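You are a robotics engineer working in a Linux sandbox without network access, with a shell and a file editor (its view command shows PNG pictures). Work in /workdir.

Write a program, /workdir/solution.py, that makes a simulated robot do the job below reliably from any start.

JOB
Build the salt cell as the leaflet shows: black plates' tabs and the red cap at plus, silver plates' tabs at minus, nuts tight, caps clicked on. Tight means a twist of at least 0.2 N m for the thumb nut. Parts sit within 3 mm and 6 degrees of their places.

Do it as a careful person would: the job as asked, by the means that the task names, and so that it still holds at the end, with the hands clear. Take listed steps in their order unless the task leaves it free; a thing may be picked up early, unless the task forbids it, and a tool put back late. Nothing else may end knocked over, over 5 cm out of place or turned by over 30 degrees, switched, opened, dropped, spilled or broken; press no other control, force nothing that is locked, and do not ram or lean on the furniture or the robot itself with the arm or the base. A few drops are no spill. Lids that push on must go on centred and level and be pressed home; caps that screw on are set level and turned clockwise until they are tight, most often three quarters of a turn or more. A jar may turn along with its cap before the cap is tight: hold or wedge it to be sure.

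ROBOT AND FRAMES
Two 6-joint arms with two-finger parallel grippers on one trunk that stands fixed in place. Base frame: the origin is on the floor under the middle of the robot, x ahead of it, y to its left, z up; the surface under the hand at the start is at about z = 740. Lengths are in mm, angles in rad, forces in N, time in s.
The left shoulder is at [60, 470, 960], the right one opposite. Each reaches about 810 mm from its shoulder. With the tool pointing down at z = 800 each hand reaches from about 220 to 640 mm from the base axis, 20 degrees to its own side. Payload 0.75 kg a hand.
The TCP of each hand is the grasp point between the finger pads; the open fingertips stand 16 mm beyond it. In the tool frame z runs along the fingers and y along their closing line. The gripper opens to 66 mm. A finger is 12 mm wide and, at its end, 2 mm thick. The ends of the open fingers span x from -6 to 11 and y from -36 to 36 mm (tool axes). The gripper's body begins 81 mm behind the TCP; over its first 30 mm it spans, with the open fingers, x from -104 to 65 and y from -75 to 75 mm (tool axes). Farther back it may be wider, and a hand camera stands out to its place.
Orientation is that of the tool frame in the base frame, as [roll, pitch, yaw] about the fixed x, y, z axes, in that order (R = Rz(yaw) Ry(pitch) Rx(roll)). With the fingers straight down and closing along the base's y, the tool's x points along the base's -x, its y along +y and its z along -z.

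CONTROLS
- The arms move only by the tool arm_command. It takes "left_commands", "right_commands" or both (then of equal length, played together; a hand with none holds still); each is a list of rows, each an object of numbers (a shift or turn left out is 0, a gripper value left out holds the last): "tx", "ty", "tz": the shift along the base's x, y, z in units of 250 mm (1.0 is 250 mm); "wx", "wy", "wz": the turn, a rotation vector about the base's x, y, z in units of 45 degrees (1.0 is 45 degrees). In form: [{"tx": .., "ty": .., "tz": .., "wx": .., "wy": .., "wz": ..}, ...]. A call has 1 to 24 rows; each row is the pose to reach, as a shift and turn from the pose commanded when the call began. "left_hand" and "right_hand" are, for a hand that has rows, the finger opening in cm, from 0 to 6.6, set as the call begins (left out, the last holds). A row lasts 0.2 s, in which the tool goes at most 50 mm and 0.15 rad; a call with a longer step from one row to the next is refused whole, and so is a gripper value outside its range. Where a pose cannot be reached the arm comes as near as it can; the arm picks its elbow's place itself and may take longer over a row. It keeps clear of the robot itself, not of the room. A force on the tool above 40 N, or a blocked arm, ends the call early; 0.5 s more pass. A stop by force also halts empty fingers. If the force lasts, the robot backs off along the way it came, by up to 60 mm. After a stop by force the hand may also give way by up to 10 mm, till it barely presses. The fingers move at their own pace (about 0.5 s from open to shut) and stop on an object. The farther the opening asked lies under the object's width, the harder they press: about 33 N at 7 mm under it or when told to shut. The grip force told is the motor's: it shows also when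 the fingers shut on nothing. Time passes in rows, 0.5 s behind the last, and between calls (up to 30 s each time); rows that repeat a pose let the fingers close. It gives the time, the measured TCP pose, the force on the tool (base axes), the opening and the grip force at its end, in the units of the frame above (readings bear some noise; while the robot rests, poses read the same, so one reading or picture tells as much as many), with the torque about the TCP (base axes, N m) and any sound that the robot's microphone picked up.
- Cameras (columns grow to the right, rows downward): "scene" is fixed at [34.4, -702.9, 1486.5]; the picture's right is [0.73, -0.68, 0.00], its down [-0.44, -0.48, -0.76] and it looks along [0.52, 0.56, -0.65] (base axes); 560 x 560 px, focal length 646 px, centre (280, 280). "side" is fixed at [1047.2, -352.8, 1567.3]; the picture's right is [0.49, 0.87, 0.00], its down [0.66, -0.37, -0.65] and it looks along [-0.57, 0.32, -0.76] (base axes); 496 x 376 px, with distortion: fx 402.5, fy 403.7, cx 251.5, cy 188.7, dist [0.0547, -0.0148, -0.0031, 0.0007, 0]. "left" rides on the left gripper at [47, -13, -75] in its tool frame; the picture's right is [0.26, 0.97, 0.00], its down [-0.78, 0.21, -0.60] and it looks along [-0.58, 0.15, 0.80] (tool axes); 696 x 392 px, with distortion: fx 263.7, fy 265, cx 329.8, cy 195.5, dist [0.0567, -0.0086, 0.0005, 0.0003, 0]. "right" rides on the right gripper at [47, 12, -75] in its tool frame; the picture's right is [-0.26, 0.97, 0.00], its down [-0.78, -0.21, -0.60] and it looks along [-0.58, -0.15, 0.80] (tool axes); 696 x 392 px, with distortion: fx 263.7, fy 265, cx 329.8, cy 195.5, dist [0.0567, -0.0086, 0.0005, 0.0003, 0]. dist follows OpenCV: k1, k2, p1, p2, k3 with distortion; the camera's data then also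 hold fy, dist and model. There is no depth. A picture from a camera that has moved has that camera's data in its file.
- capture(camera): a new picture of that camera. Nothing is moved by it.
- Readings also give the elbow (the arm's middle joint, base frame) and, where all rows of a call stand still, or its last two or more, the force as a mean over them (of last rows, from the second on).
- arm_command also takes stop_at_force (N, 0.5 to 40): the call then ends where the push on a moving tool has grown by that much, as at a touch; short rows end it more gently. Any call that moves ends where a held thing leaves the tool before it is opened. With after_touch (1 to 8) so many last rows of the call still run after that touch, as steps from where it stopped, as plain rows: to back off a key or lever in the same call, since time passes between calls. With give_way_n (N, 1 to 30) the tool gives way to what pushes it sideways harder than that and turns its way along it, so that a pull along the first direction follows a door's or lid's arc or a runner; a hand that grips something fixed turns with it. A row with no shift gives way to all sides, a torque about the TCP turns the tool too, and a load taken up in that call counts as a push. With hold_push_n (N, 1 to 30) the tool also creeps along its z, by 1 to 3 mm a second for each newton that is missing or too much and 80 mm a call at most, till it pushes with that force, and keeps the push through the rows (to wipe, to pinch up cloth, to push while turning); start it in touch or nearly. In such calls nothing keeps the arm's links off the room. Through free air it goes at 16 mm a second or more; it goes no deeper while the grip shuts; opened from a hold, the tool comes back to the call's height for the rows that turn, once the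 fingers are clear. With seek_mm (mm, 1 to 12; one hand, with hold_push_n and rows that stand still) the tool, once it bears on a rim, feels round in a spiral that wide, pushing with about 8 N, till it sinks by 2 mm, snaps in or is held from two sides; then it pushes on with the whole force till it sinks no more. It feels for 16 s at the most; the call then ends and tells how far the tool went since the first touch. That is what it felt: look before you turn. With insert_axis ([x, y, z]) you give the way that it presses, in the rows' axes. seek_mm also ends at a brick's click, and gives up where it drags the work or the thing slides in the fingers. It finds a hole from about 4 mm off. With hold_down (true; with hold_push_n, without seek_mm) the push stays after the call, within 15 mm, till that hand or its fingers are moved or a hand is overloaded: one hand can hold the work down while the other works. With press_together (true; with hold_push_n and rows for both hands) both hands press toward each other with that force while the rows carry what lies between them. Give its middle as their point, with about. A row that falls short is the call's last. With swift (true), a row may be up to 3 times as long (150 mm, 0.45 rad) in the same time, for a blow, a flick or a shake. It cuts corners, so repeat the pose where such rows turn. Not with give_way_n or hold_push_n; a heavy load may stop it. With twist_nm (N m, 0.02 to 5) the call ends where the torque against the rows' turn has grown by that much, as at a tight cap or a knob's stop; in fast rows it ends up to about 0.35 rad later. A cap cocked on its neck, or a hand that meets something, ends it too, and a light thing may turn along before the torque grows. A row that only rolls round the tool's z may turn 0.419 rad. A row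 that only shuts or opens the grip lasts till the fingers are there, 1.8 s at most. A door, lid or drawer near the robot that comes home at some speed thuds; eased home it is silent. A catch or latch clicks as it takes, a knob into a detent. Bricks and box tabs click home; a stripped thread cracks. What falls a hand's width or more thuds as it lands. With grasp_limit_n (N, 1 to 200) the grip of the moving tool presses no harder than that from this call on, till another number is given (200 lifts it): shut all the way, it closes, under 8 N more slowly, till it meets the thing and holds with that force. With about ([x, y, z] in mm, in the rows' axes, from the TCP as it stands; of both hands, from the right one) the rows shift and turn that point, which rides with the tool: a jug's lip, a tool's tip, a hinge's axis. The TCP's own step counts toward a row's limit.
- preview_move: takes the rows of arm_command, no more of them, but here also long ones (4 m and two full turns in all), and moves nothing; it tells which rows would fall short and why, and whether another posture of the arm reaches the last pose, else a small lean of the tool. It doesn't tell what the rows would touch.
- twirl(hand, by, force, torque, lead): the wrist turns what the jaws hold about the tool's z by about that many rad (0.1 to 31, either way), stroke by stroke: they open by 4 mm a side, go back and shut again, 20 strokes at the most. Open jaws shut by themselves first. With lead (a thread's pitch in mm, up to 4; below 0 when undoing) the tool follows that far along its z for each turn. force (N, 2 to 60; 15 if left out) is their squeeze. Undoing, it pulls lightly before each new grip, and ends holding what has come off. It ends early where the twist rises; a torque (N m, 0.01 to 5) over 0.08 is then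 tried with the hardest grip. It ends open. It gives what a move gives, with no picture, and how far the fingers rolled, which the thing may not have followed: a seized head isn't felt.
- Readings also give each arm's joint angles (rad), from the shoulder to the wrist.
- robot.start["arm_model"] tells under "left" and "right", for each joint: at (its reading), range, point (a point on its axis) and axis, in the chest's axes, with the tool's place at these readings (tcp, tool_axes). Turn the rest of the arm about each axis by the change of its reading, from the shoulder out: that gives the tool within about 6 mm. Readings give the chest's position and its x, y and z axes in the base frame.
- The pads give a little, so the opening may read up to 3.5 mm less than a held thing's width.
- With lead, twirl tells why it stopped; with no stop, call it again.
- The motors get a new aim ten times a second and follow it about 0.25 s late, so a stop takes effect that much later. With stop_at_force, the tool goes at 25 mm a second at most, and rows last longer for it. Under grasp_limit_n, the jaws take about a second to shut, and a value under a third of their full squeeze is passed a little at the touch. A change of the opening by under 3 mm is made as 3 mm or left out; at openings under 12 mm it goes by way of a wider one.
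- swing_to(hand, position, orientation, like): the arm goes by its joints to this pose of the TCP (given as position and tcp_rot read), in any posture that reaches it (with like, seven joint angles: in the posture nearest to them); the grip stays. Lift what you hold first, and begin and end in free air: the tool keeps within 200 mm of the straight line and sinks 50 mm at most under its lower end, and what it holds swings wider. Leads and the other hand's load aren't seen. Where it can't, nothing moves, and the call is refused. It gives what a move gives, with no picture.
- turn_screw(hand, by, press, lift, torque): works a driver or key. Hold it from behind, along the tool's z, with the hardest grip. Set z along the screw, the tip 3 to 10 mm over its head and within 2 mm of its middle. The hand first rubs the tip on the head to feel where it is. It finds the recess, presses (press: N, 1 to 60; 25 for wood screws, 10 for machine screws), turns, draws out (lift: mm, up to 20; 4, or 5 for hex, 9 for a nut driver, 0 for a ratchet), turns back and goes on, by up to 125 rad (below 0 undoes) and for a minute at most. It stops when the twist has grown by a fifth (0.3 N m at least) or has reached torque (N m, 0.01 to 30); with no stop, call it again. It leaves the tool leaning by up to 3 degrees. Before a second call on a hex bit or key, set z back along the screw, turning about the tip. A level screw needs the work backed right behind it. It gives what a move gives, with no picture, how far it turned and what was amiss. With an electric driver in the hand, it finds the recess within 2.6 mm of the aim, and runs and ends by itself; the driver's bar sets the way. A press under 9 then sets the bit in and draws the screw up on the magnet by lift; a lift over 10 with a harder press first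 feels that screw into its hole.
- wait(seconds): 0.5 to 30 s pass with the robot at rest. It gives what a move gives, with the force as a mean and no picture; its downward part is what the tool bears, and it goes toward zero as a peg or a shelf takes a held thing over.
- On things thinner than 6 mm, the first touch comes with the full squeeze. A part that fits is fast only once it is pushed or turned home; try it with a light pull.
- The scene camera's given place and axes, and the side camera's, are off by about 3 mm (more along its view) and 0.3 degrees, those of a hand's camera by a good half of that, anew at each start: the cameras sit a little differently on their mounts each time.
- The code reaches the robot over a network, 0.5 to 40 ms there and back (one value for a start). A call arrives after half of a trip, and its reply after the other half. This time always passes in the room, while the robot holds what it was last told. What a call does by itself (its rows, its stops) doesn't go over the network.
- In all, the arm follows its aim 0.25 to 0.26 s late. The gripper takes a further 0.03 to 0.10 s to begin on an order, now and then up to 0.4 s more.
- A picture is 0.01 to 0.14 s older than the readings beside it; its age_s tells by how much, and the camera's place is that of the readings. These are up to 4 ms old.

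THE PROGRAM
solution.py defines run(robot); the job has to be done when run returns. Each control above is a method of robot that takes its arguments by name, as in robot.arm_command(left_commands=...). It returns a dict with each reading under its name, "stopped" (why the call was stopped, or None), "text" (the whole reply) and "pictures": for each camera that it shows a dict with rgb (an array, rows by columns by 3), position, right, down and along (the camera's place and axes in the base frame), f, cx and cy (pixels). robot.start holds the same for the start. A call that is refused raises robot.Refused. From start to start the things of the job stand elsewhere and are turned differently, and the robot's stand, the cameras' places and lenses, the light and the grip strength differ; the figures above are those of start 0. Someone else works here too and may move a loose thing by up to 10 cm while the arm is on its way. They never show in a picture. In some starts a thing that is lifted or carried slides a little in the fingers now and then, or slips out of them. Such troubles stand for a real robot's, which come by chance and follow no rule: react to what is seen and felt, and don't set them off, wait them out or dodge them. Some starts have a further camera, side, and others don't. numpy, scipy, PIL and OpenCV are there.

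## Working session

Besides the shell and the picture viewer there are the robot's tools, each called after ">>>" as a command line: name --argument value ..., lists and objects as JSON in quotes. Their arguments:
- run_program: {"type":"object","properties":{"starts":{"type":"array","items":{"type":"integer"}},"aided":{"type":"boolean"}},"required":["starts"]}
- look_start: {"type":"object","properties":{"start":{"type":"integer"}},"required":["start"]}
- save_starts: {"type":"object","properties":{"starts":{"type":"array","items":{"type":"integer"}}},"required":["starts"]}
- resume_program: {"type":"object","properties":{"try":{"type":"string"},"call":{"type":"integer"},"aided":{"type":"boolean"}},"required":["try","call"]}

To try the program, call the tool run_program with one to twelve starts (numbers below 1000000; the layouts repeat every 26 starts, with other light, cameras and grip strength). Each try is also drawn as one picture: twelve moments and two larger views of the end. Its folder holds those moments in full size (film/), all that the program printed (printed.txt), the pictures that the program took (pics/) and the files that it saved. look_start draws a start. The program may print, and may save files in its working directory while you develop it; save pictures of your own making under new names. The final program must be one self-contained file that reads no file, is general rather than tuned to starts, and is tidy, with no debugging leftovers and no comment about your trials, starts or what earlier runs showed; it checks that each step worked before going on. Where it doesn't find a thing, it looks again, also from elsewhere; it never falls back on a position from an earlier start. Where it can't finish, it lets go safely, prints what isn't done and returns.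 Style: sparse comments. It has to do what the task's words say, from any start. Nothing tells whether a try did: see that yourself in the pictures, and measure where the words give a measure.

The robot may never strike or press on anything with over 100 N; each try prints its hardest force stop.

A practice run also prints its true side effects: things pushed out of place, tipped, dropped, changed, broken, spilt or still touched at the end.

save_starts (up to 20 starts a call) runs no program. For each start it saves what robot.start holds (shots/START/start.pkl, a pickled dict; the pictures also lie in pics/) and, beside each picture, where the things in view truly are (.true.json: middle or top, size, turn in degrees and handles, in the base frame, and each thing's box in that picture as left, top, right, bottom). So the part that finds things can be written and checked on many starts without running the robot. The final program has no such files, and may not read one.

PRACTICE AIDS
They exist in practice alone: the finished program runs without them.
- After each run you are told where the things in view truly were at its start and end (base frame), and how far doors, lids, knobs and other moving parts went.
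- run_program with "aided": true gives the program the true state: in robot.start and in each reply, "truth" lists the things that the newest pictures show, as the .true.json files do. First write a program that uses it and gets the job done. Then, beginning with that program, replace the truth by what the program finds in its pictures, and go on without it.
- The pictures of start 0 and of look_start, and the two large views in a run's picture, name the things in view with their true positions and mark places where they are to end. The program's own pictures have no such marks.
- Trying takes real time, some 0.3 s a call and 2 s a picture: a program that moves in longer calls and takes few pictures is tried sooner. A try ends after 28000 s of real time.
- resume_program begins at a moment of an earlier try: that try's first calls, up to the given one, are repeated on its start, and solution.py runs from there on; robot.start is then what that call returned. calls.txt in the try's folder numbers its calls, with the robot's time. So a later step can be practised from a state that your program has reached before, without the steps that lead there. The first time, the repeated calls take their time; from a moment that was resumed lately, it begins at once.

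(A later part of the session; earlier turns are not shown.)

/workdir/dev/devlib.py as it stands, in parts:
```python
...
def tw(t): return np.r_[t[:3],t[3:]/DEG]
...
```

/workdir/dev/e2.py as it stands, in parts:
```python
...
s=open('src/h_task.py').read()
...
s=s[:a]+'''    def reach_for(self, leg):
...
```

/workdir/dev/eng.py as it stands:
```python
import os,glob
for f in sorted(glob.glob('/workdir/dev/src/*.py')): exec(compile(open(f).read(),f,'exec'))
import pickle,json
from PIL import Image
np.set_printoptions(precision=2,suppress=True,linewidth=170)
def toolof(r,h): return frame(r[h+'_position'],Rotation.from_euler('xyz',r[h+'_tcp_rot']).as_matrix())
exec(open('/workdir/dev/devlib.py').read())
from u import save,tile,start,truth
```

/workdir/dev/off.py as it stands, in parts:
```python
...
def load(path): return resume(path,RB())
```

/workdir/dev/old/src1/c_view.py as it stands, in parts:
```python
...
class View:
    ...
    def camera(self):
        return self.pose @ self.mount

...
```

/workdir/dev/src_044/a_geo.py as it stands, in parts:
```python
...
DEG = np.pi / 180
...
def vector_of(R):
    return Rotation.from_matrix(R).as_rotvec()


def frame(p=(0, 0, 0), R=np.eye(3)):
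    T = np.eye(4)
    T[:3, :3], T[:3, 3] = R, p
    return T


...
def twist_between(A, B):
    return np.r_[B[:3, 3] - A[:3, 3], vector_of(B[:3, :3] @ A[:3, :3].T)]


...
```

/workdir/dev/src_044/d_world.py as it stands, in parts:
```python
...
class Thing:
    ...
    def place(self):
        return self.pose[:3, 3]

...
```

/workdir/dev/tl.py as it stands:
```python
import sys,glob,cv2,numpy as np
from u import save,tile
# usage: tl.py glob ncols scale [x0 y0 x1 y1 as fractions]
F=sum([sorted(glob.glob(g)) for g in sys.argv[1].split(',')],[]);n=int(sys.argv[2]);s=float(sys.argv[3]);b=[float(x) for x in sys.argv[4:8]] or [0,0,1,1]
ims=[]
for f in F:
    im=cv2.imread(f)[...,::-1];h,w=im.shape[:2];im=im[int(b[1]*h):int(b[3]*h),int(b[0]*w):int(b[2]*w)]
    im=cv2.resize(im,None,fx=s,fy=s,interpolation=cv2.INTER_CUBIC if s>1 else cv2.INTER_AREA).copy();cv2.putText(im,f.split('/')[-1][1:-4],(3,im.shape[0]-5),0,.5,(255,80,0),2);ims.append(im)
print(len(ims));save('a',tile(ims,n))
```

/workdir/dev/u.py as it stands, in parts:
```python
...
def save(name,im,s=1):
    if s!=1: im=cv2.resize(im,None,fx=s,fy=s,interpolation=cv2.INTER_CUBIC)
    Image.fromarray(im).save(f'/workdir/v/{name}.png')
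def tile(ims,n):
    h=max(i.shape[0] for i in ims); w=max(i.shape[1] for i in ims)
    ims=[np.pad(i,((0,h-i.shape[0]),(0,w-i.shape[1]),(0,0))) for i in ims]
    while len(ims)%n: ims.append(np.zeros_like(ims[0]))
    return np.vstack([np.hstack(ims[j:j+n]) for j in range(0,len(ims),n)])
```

View /workdir/v/a.png

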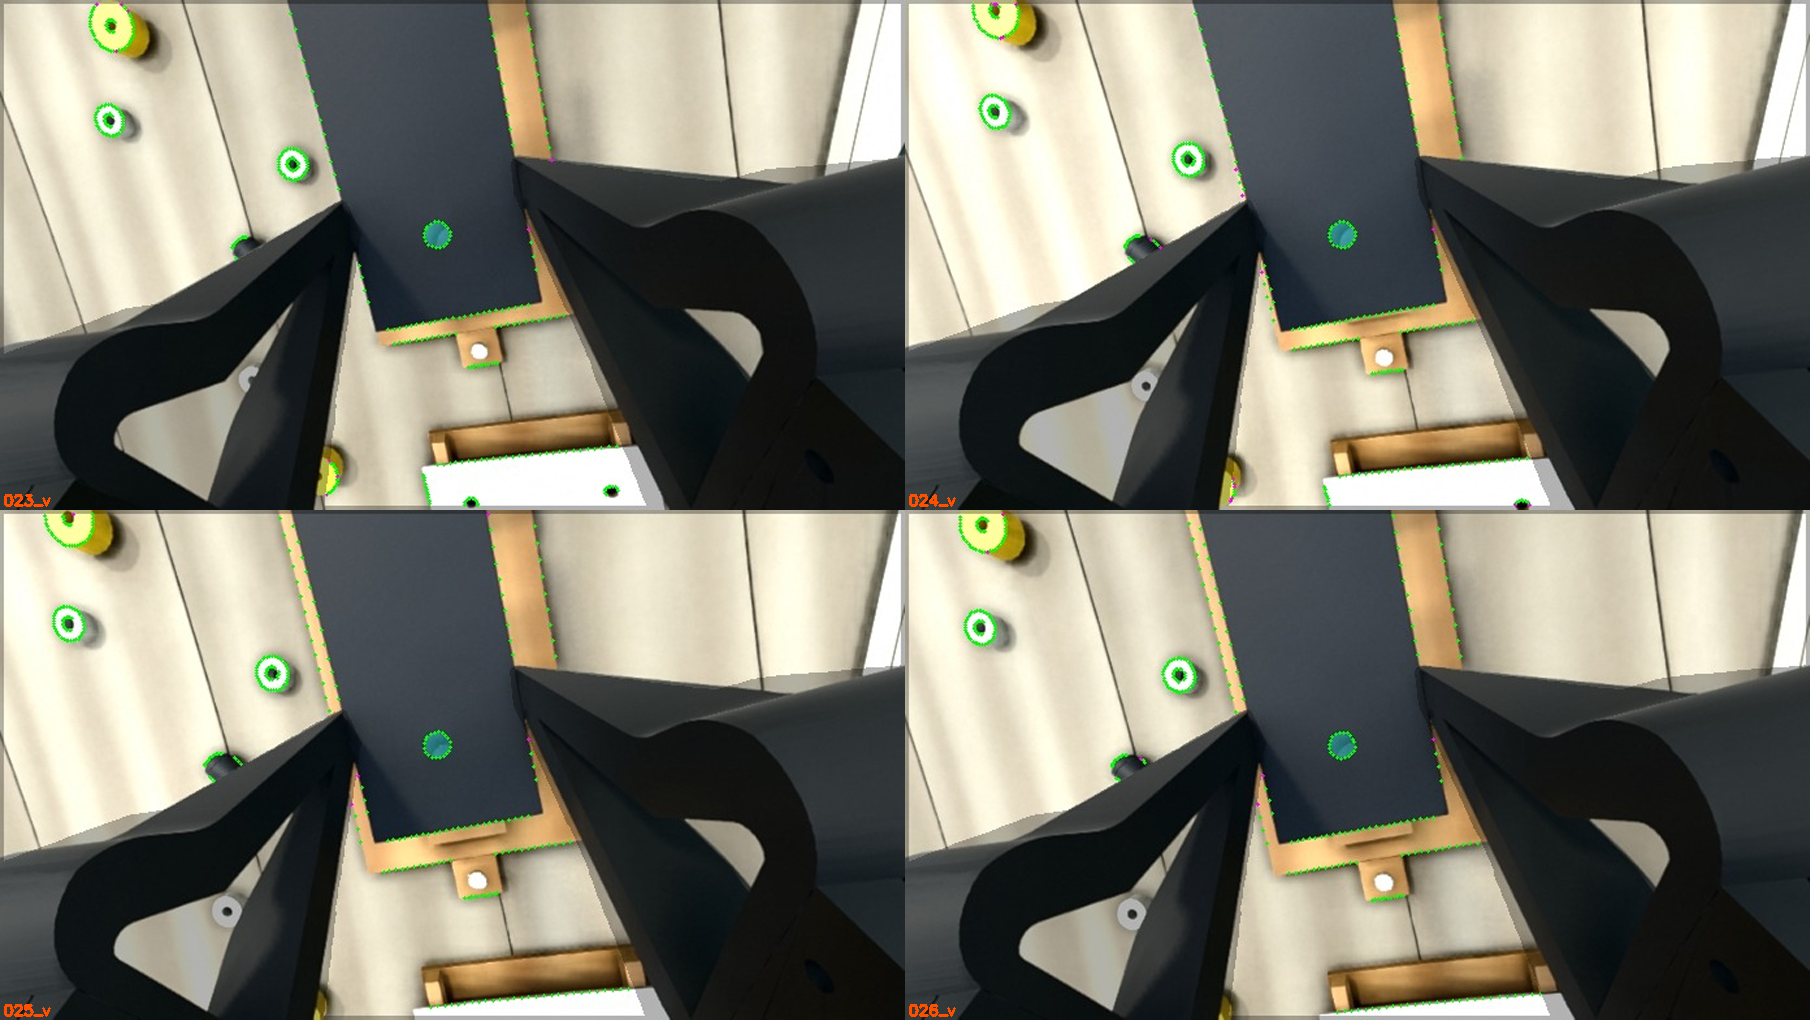

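```bash
cd /workdir/dev; python tl.py '/workdir/runs/046_start60/d00[234]_v.jpg,/workdir/runs/046_start60/d01[25]_v.jpg,/workdir/runs/046_start60/d016_v.jpg' 2 1.35; ls /workdir/runs/046_start60/film
```

```text
6
00_0s.png
01_25s.png
02_42s.png
03_67s.png
04_82s.png
05_104s.png
06_117s.png
07_148s.png
08_167s.png
09_204s.png
10_227s.png
11_268s.png
```

View /workdir/v/a.png

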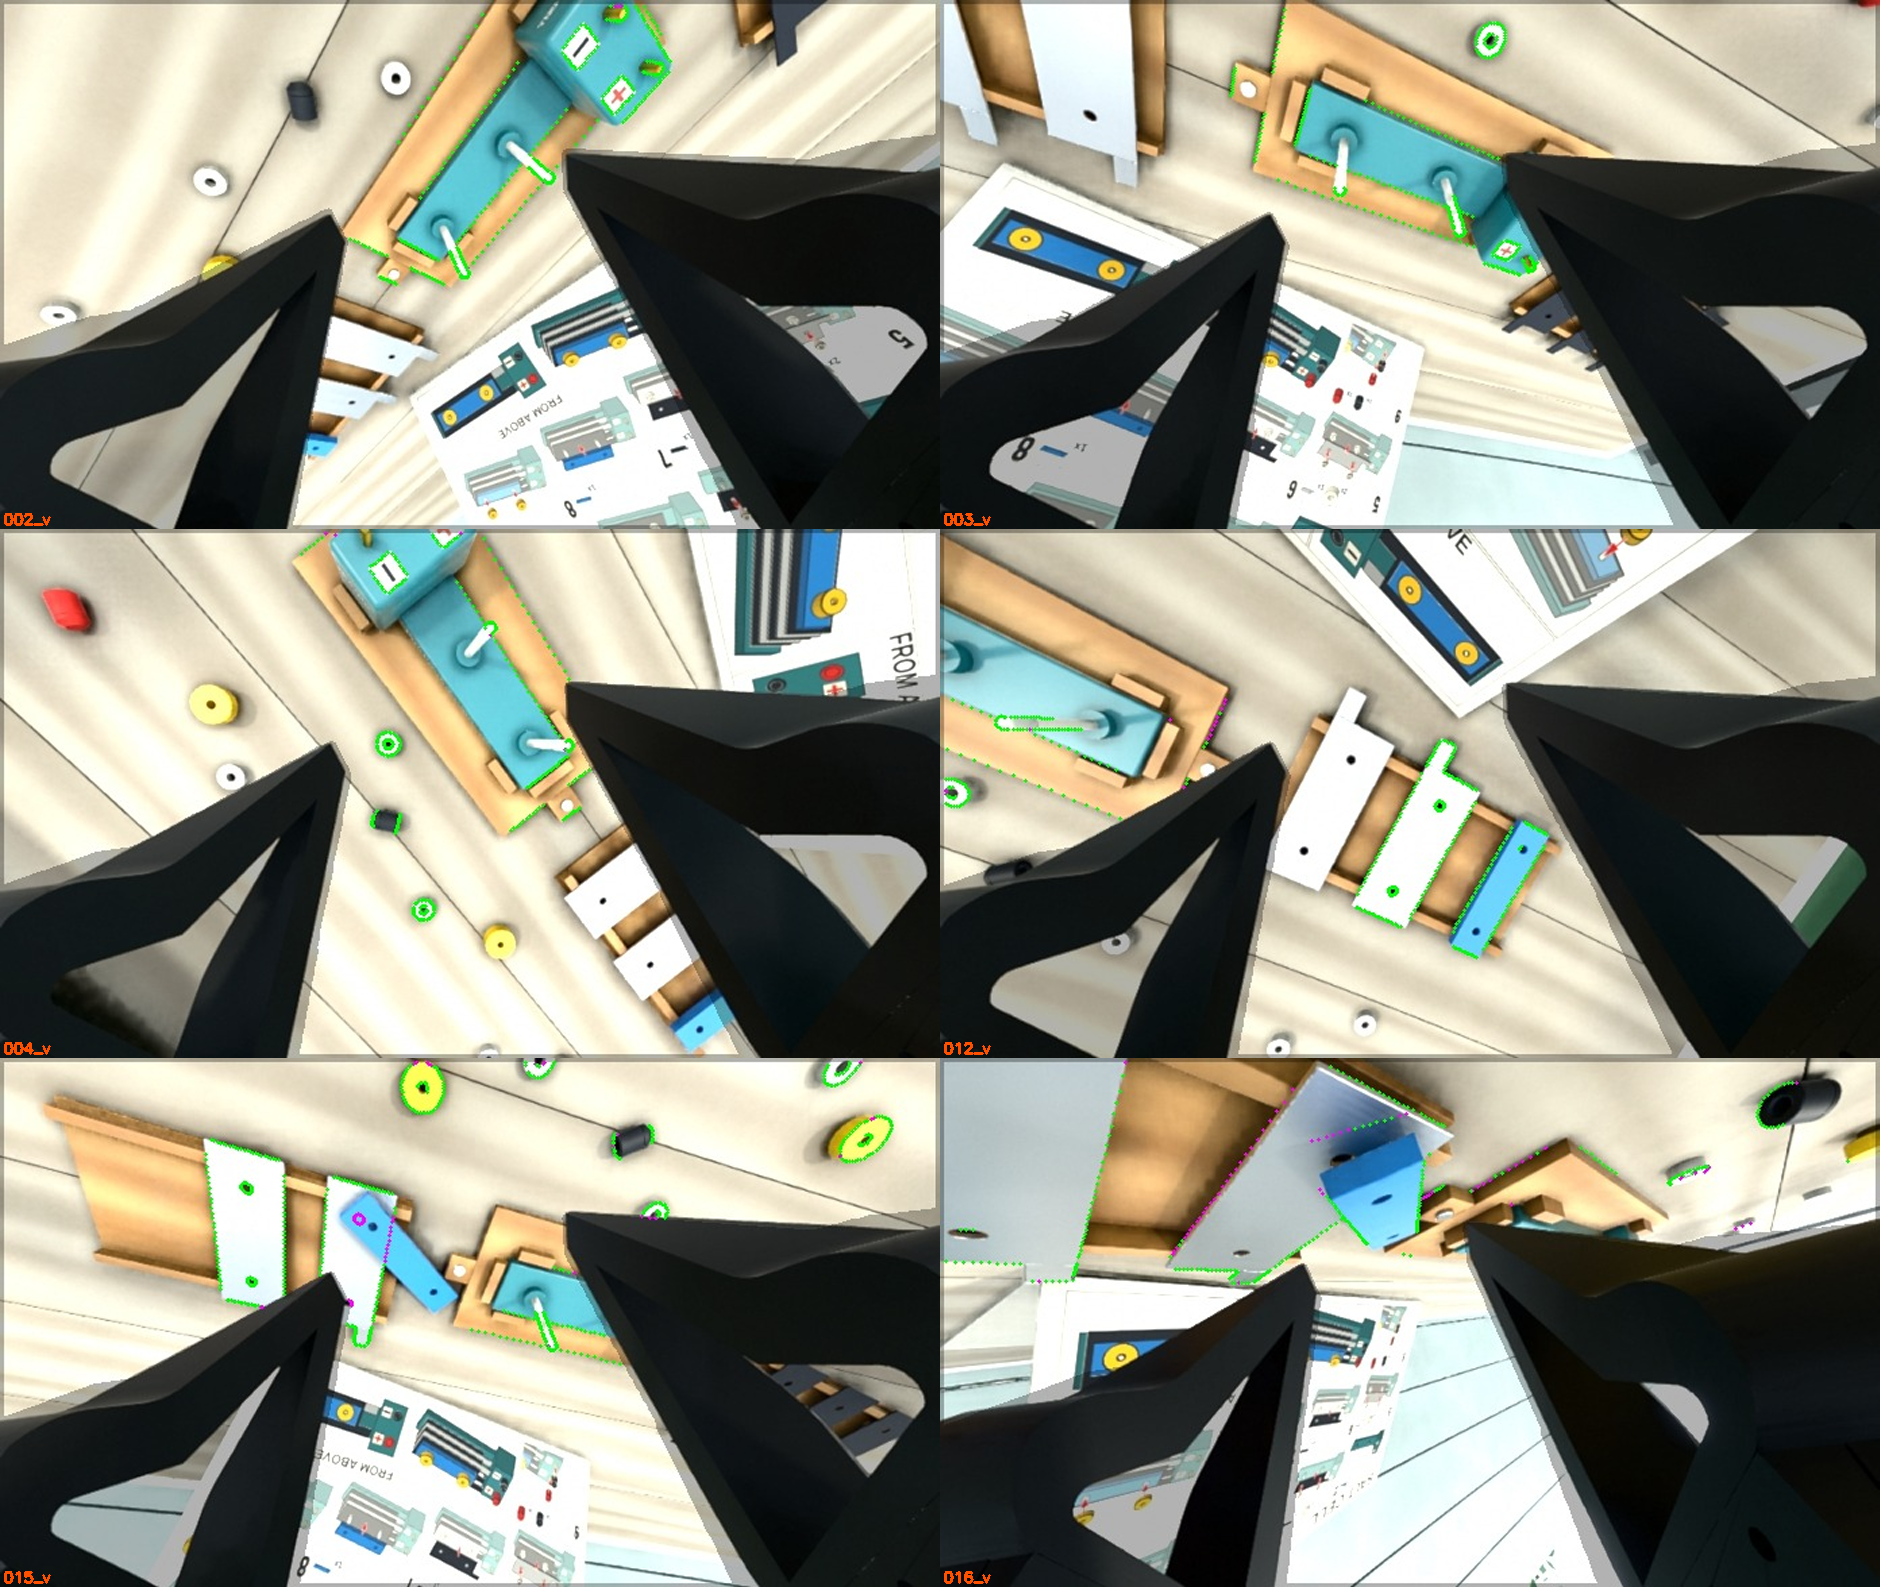

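```bash
cd /workdir/dev; grep -n "poke\|PICK\|on \[" /workdir/runs/046_start52/log.txt | head -12; python - <<'E'
import cv2
im=cv2.imread('/workdir/runs/046_start60/film/09_204s.png');print(im.shape)
E
python tl.py '/workdir/runs/046_start60/film/09*,/workdir/runs/046_start60/film/1[01]*' 2 1.3
```

```text
26:  31  107 p13 PICK right bar [ 603. -437.  754.] -> [390. 140. 740.] cost 11.7 tilt 22 under
32:  42  129 p15 PICK right bar [ 619. -214.  747.] -> [390. 140. 740.] cost 4.2 tilt 25 under
35:  53  149 p18 PICK left black plate [602. 131. 754.] -> [389. 140. 748.] cost 1.3 tilt 22 under
39:  66  177 p21 PICK right black plate [389. 141. 748.] -> [553. -97. 768.] cost 1.5 tilt 35 top
43:  79  200 p25 poke 0 [-0.09  0.86 -7.57 -0.09  0.82 -4.91] [-0.72  1.11 -7.34 -0.62  1.05 -4.26] [0. 0.] 0.95
44:  80  201 p25 on [ -0.02   1.9  -16.04  -0.03   1.85 -13.13]
49:  86  208 p26 PICK right silver plate [ 580. -278.  756.] -> [ 470. -470.  819.] cost 5.6 tilt 49 under
55: 102  241 p30 PICK right silver plate [ 467. -518.  741.] -> [ 457. -608.  819.] cost 3.5 tilt 40 under
58: 107  258 p32 PICK right silver plate [ 456. -463.  741.] -> [ 425. -583.  819.] cost 3.0 tilt 41 under
65: 122  287 p36 PICK right silver plate [ 443. -541.  740.] -> [389. 140. 748.] cost 3.9 tilt 31 under
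72: 134  309 p38 PICK right silver plate [ 431. -530.  738.] -> [389. 140. 748.] cost 3.9 tilt 37 under
76: 147  334 p41 PICK right silver plate [389. 139. 748.] -> [553. -97. 770.] cost 1.6 tilt 35 top
(400, 640, 3)
3
```

View /workdir/v/a.png

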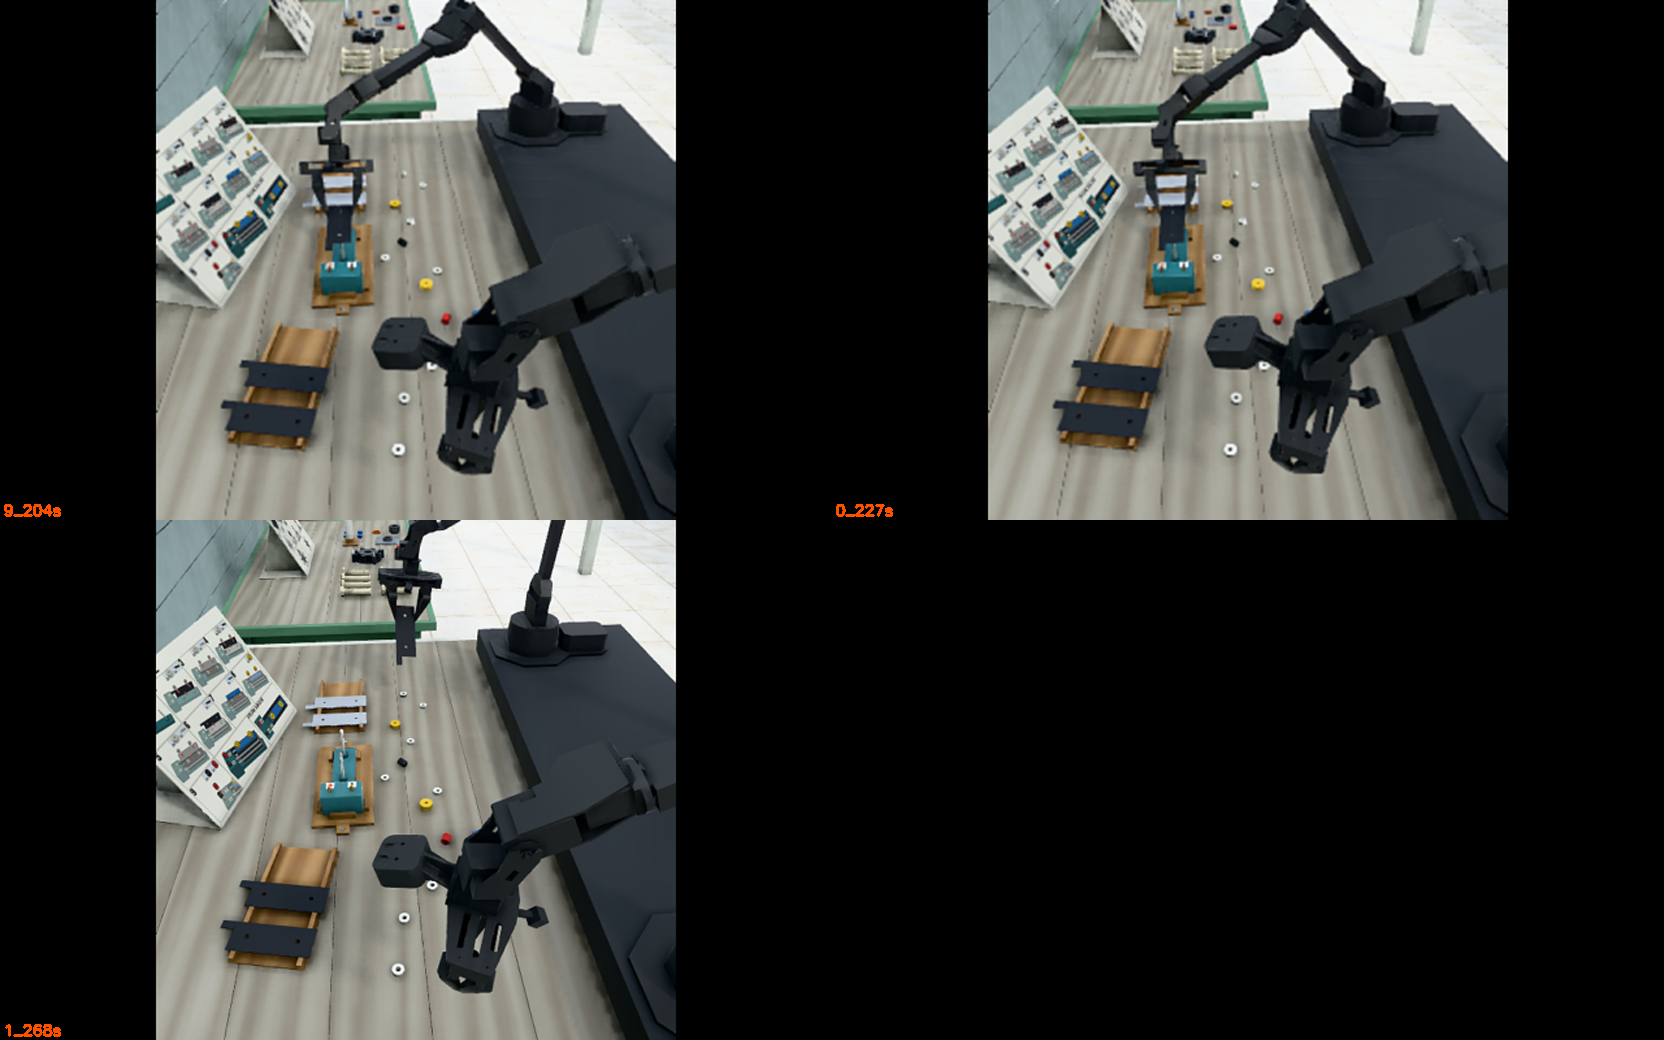

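```bash
cd /workdir/dev; python - <<'E'
import cv2,numpy as np
from u import save,tile
R='/workdir/runs/'
ims=[]
for f in ['046_start60/film/09_204s.png','046_start60/film/10_227s.png','046_start60/film/11_268s.png']:
    im=cv2.imread(R+f)[...,::-1][110:250,215:315];ims.append(cv2.resize(im,None,fx=5,fy=5,interpolation=cv2.INTER_CUBIC))
for f in ['046_start60/d024_v.jpg','046_start60/d028_v.jpg','046_start52/d024_v.jpg']:
    im=cv2.imread(R+f)[...,::-1][60:340,240:440];ims.append(cv2.resize(im,None,fx=2.5,fy=2.5,interpolation=cv2.INTER_CUBIC))
save('a',tile(ims,3))
E
```

```text
(no output)
```

View /workdir/v/a.png

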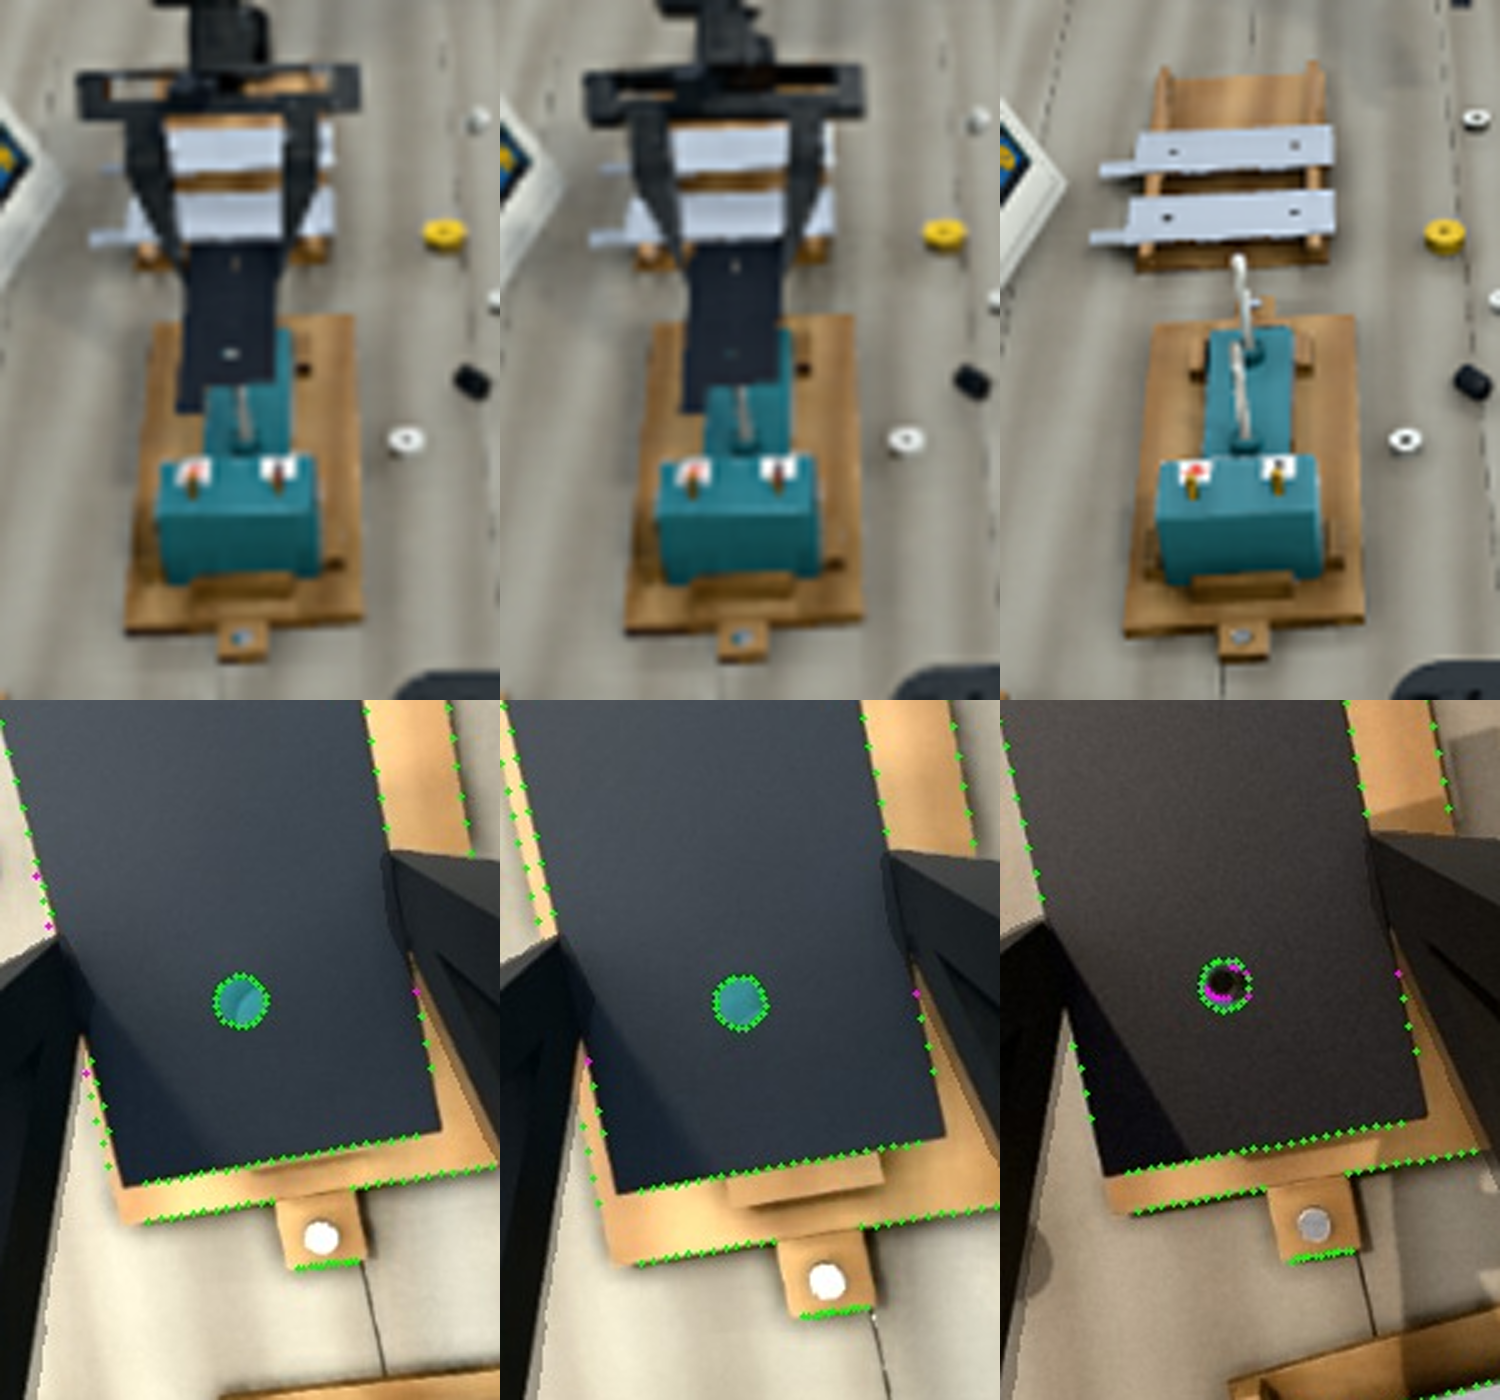

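```bash
cd /workdir/dev; cat off.py; cat t17.py; cat > t20.py <<'E'
exec(open('off.py').read())
for f in ('cal','tr39','tr118'):
    b=load('/workdir/runs/046_start60/%s.pkl'%f);w=b.world
    print(f)
    for t in w.things[:2]: print('  ',t.kind,t.place,tw(twist_between(frame(),t.pose))[3:],t.seat[:3,3],np.sqrt(np.diag(w.doubt)[t.slots])*[1,1,1,57,57,57])
    h=b.hands[0];print('  err',h.errors[:6]/DEG,h.errors[6:12]/DEG,tw(h.errors[12:18]),tw(h.errors[18:]));print('  cam',h.camera.seat[:3,3],vector_of(h.camera.seat[:3,:3])/DEG)
    if h.load: print('  load',h.load.seat[:3,3],vector_of(h.load.seat[:3,:3])/DEG,h.load.place)
    print('  ',[(t.kind[:4],t.place.round(1)) for t in w.things[2:]])
E
python t20.py
```

```text
from eng import *
import eng,sys,time
exec(open('/workdir/dev/devrun.py').read())
class RB: start={}
def load(path): return resume(path,RB())
from rg import *
import re,sys
def replay(run,tr,n=12,show=None):
    b=load(f'../runs/{run}/tr{tr}.pkl');w=b.world;L=open(f'../runs/{run}/log.txt').read()
    p0=int(re.search(rf'^ *{tr} +\d+ p(\d+) TROUBLE',L,re.M)[1])
    lost=[t for t in w.things if isinstance(t.carrier,Arm)]
    if not lost: return
    w.things.remove(lost[0]);kind=lost[0].kind
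    nxt=[int(x) for x in re.findall(r'^ *\d+ +\d+ p(\d+) PICK',L,re.M) if int(x)>p0]
    for number,f in enumerate(pics(run)[p0:min(nxt+[p0+n])]):
        h=[h for h in b.hands if h.side in f][0];p=pic(f)
        q=inverse(shifted(pose_of_camera(p)@inv(h.camera.seat),-h.shoulder))
        # nominal mount
        s0=pic(glob.glob(f'../runs/{run}/pics/000_{h.side}.png')[0]) if 0 else None
        h.q=q;h.pose=h.tool(q);w.reset(slice(h.slots.start+18,h.slots.stop),spread(2,.4))
        v=View(p,h.camera.pose,h.camera.seat,66);v.balance(h.white)
        b.proof=PROOF-.01*min(number,10);ok=w.observe(h.camera,v);DETS.clear();t0=time.time();b.detect(h,v,kind)
        print(run,tr,os.path.basename(f),ok,'%.1fs'%(time.time()-t0),[('%.2f %.2f'%d[1:3],d[3][:3,3].round().tolist(),round(d[3][2,2])) for d in DETS if d[2]>.5])
        if not b.missing(kind):
            if show is not None: show.append(draw(v,bodies_of(w),.9))
            return True
    return False
if __name__=='__main__':
    ims=[]
    for a in sys.argv[1:]:
        s,tr=a.split(':');print(replay('044_start'+s,int(tr),show=ims))
    save('a',tile(ims,3))
cal
   jig [ 549.41 -102.35  740.06] [ 0.01  0.04 -0.27] [ 549.41 -102.35  740.06] [5.75 5.26 0.09 0.04 0.04 0.37]
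   cell [ 549.4  -102.19  740.14] [ 0.03  0.06 -0.21] [-0.02  0.16  0.07] [0.12 0.12 0.08 0.04 0.04 0.08]
  err [-0.2   0.14  0.25  0.22 -0.27  0.37] [ 0.   -0.01  0.07 -0.01  0.1   0.  ] [-0.94 -1.77 -0.78  0.28 -0.26 -0.01] [-0.03  0.09  0.13  0.02 -0.01  0.  ]
  cam [ 48.76  11.72 -74.53] [-25.93 -33.54 100.73]
   [('ring', array([463.4, -76.7, 740. ])), ('ring', array([ 398.3, -203.8,  740. ])), ('blac', array([ 428.2, -130.8,  748. ])), ('ring', array([356.9, -25.2, 740. ])), ('nut', array([385.2,  17.9, 740. ])), ('nut', array([ 431.3, -269.5,  740. ])), ('red ', array([360.6, 120.1, 748. ])), ('blac', array([621.4, 146.9, 754. ])), ('blac', array([652.7, 304.6, 754. ])), ('ring', array([447.3, 277.5, 740. ])), ('ring', array([462.8, 366.2, 740. ])), ('blac', array([637.1, 225.6, 754. ])), ('ring', array([395.3, 216.4, 740. ])), ('silv', array([ 564.3, -377.1,  754.1])), ('bar', array([ 564.2, -457. ,  754. ])), ('silv', array([ 564.5, -297.4,  754. ])), ('ring', array([ 401.5, -415.9,  740. ])), ('ring', array([ 355.4, -356.5,  740. ])), ('rack', array([637.1, 225.7, 740. ])), ('rack', array([ 564.3, -377.2,  740. ]))]
tr39
   jig [ 549.43 -102.28  740.07] [ 0.01  0.04 -0.26] [ 549.43 -102.28  740.07] [5.74 5.25 0.09 0.04 0.04 0.37]
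   cell [ 549.41 -102.12  740.15] [ 0.03  0.05 -0.2 ] [-0.03  0.16  0.08] [0.12 0.12 0.08 0.04 0.04 0.08]
  err [-0.21  0.05  0.15  0.29 -0.52  0.32] [ 0.    0.01  0.23 -0.    0.02  0.  ] [-0.85 -1.78  0.98  0.24 -0.3  -0.01] [ 0. -0.  0.  0. -0.  0.]
  cam [ 48.78  11.57 -74.07] [-25.97 -33.53 100.74]
  load [-34.52   0.    25.12] [ 120.91 -120.91  -12.79] [ 551.97 -148.61  855.79]
   [('ring', array([463.4, -76.7, 739.9])), ('ring', array([ 398.3, -203.8,  740. ])), ('blac', array([ 428.2, -130.8,  748. ])), ('ring', array([356.9, -25.2, 740. ])), ('nut', array([385.2,  18. , 740. ])), ('nut', array([ 431.3, -269.5,  740. ])), ('red ', array([360.6, 120.1, 748. ])), ('blac', array([621.3, 147. , 754. ])), ('blac', array([652.7, 304.7, 754. ])), ('ring', array([447.2, 277.6, 740. ])), ('ring', array([462.7, 366.2, 740. ])), ('blac', array([637. , 225.7, 754. ])), ('ring', array([395.3, 216.5, 740. ])), ('silv', array([ 564.4, -377.1,  754.1])), ('bar', array([ 552. , -148.6,  855.8])), ('silv', array([ 564.6, -297.3,  754. ])), ('ring', array([ 401.5, -415.9,  740. ])), ('ring', array([ 355.4, -356.5,  740. ])), ('rack', array([637.1, 225.7, 740. ])), ('rack', array([ 564.3, -377.2,  740. ]))]
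tr118
   jig [ 548.04 -112.36  739.98] [ 0.    0.04 -0.43] [ 548.04 -112.36  739.98] [1.96 2.1  0.07 0.03 0.04 0.33]
   cell [ 548.15 -111.97  740.08] [-0.    0.07 -0.57] [0.1  0.39 0.1 ] [1.05 0.15 0.35 0.18 0.18 0.23]
  err [-0.39  0.12  0.4   0.22 -0.4   0.37] [ 0.   -0.01  0.02  0.15  0.21  0.  ] [ -3.79 -10.08   2.55   0.11  -0.18  -0.02] [-0.09  0.05 -0.05  0.01 -0.    0.06]
  cam [ 48.04  11.77 -73.42] [-25.8  -33.45 100.77]
  load [24.18  0.39 35.49] [101.51 102.53  40.42] [ 547.06 -102.51  840.46]
   [('ring', array([462.3, -86.3, 740. ])), ('ring', array([ 396.7, -213.5,  740. ])), ('blac', array([ 426.7, -140.8,  747.8])), ('ring', array([356.4, -34.7, 740. ])), ('nut', array([384.4,   8.5, 740. ])), ('nut', array([ 429.4, -279.3,  740. ])), ('red ', array([360. , 110.5, 747.7])), ('blac', array([ 547.1, -102.5,  840.5])), ('blac', array([652.7, 294. , 754.1])), ('ring', array([447.2, 267.5, 740. ])), ('ring', array([462.9, 356.1, 740. ])), ('blac', array([642.9, 214. , 754. ])), ('ring', array([395.1, 206.2, 740. ])), ('silv', array([ 562.1, -387.7,  754.1])), ('silv', array([ 562.6, -308.3,  754.2])), ('ring', array([ 398.9, -426.1,  740. ])), ('ring', array([ 352.8, -366.5,  740. ])), ('rack', array([637.1, 225.7, 740. ])), ('rack', array([ 564.3, -377.2,  740. ])), ('bar', array([290.3, 142.6, 740. ]))]
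```

```bash
cd /workdir/dev; cat rg.py; ls /workdir/shots | tr '\n' ' '; ls /workdir/runs/046_start60/pics | tail -12; python - <<'E'
import cv2,numpy as np
from u import save,tile
R='/workdir/runs/046_start60/film/'
import glob
ims=[]
for f in sorted(glob.glob(R+'*'))[::1]:
    im=cv2.imread(f)[...,::-1][130:250,225:305];ims.append(cv2.resize(im,None,fx=3.8,fy=3.8,interpolation=cv2.INTER_CUBIC))
save('a',tile(ims,6))
E
```

```text
from off import *
import re
def pics(run): return [f for f in sorted(glob.glob(f'../runs/{run}/pics/*.png'),key=lambda f:int(os.path.basename(f).split('_')[0])) if not os.path.basename(f).startswith('000')]
def pic(f):
    p=json.load(open(f[:-3]+'json'));p['rgb']=np.array(Image.open(f).convert('RGB'));return p
def cases(run,kind='ring'):
    L=open(f'../runs/{run}/log.txt').read().splitlines();P=pics(run);out=[];cur=None
    for l in L:
        m=re.match(r' *(\d+) +\d+ p(\d+) (\w+) (.*)',l);n=int(m[2])
        if m[3]=='PICK':
            cur=None
            k=re.match(r'(\w+) (.*?) \[.*tilt (\d+) (\w+)',m[4])
            if k[2]==kind: cur=dict(side=k[1],tilt=int(k[3]),top=k[4]=='top',pics=[],run=run)
        elif m[3]=='TROUBLE': cur=None
        elif cur and m[3]=='held': cur['first']=n+1;cur['w']=float(m[4].split()[0])
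        elif cur and m[3]=='poke':
            if not cur['pics']: out.append(cur)
            cur['pics']=list(range(cur['first'],n+1))
    for c in out: c['files']=[P[i-1] for i in c['pics']]
    return out
def prep(c,b,kind='ring'):
    h=[h for h in b.hands if h.side==c['side']][0]
    g=[g for g in grips(kind,740) if g.tilt==c['tilt'] and g.exact][0]
    V=[]
    for f in c['files']:
        v=View(pic(f),h.camera.seat,h.camera.seat,c['w']);v.balance(h.white);V.append(v)
    return g.seat,V
def fit1(v,seat,kind='ring',s=2.5):
    basis=np.zeros((2,6,6));basis[1]=np.kron(np.eye(2),seat[:3,:3])@np.sqrt(spread(s,np.multiply(3,PARTS[kind].play)))
    u,left,so,fo=v.fit([(SHAPES[kind],seat)],basis);t=basis[1]@u
    return twisted(seat,t),fo[0]/max(so[0],1),np.sqrt(np.diag(basis[1]@left@basis[1].T))
if __name__=='__main__':
    ims=[]
    for run in ('037_start0','037_start1','037_start2','037_start7'):
        b=load(f'../runs/{run}/cal.pkl')
        for c in cases(run):
            seat,V=prep(c,b);row=[]
            for v in V:
                T,sh,sd=fit1(v,seat);d=carry(inv(seat),T[:3,3]);row.append('%5.1f %4.1f %5.1f (%.2f)'%(*d,sh))
            px=V[0].pixels(carry(seat,[0,0,8])).astype(int)
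            ims.append(draw(V[0],[(SHAPES['ring'],fit1(V[0],seat)[0])],2.5,(px[0]-38,px[1]-38,px[0]+38,px[1]+38))[:188,:188])
            print(run[-1],c['pics'][0],c['tilt'],' | '.join(row[:4]))
    save('a',tile(ims,7))
0 1 10 101 102 103 104 105 106 107 108 109 11 110 111 112 113 114 115 116 117 118 119 12 120 13 14 15 16 17 18 19 2 20 21 22 23 24 25 3 4 5 6 7 8 9 127_right.json
127_right.png
130_right.json
130_right.png
133_right.json
133_right.png
136_right.json
136_right.png
139_right.json
139_right.png
142_right.json
142_right.png
```

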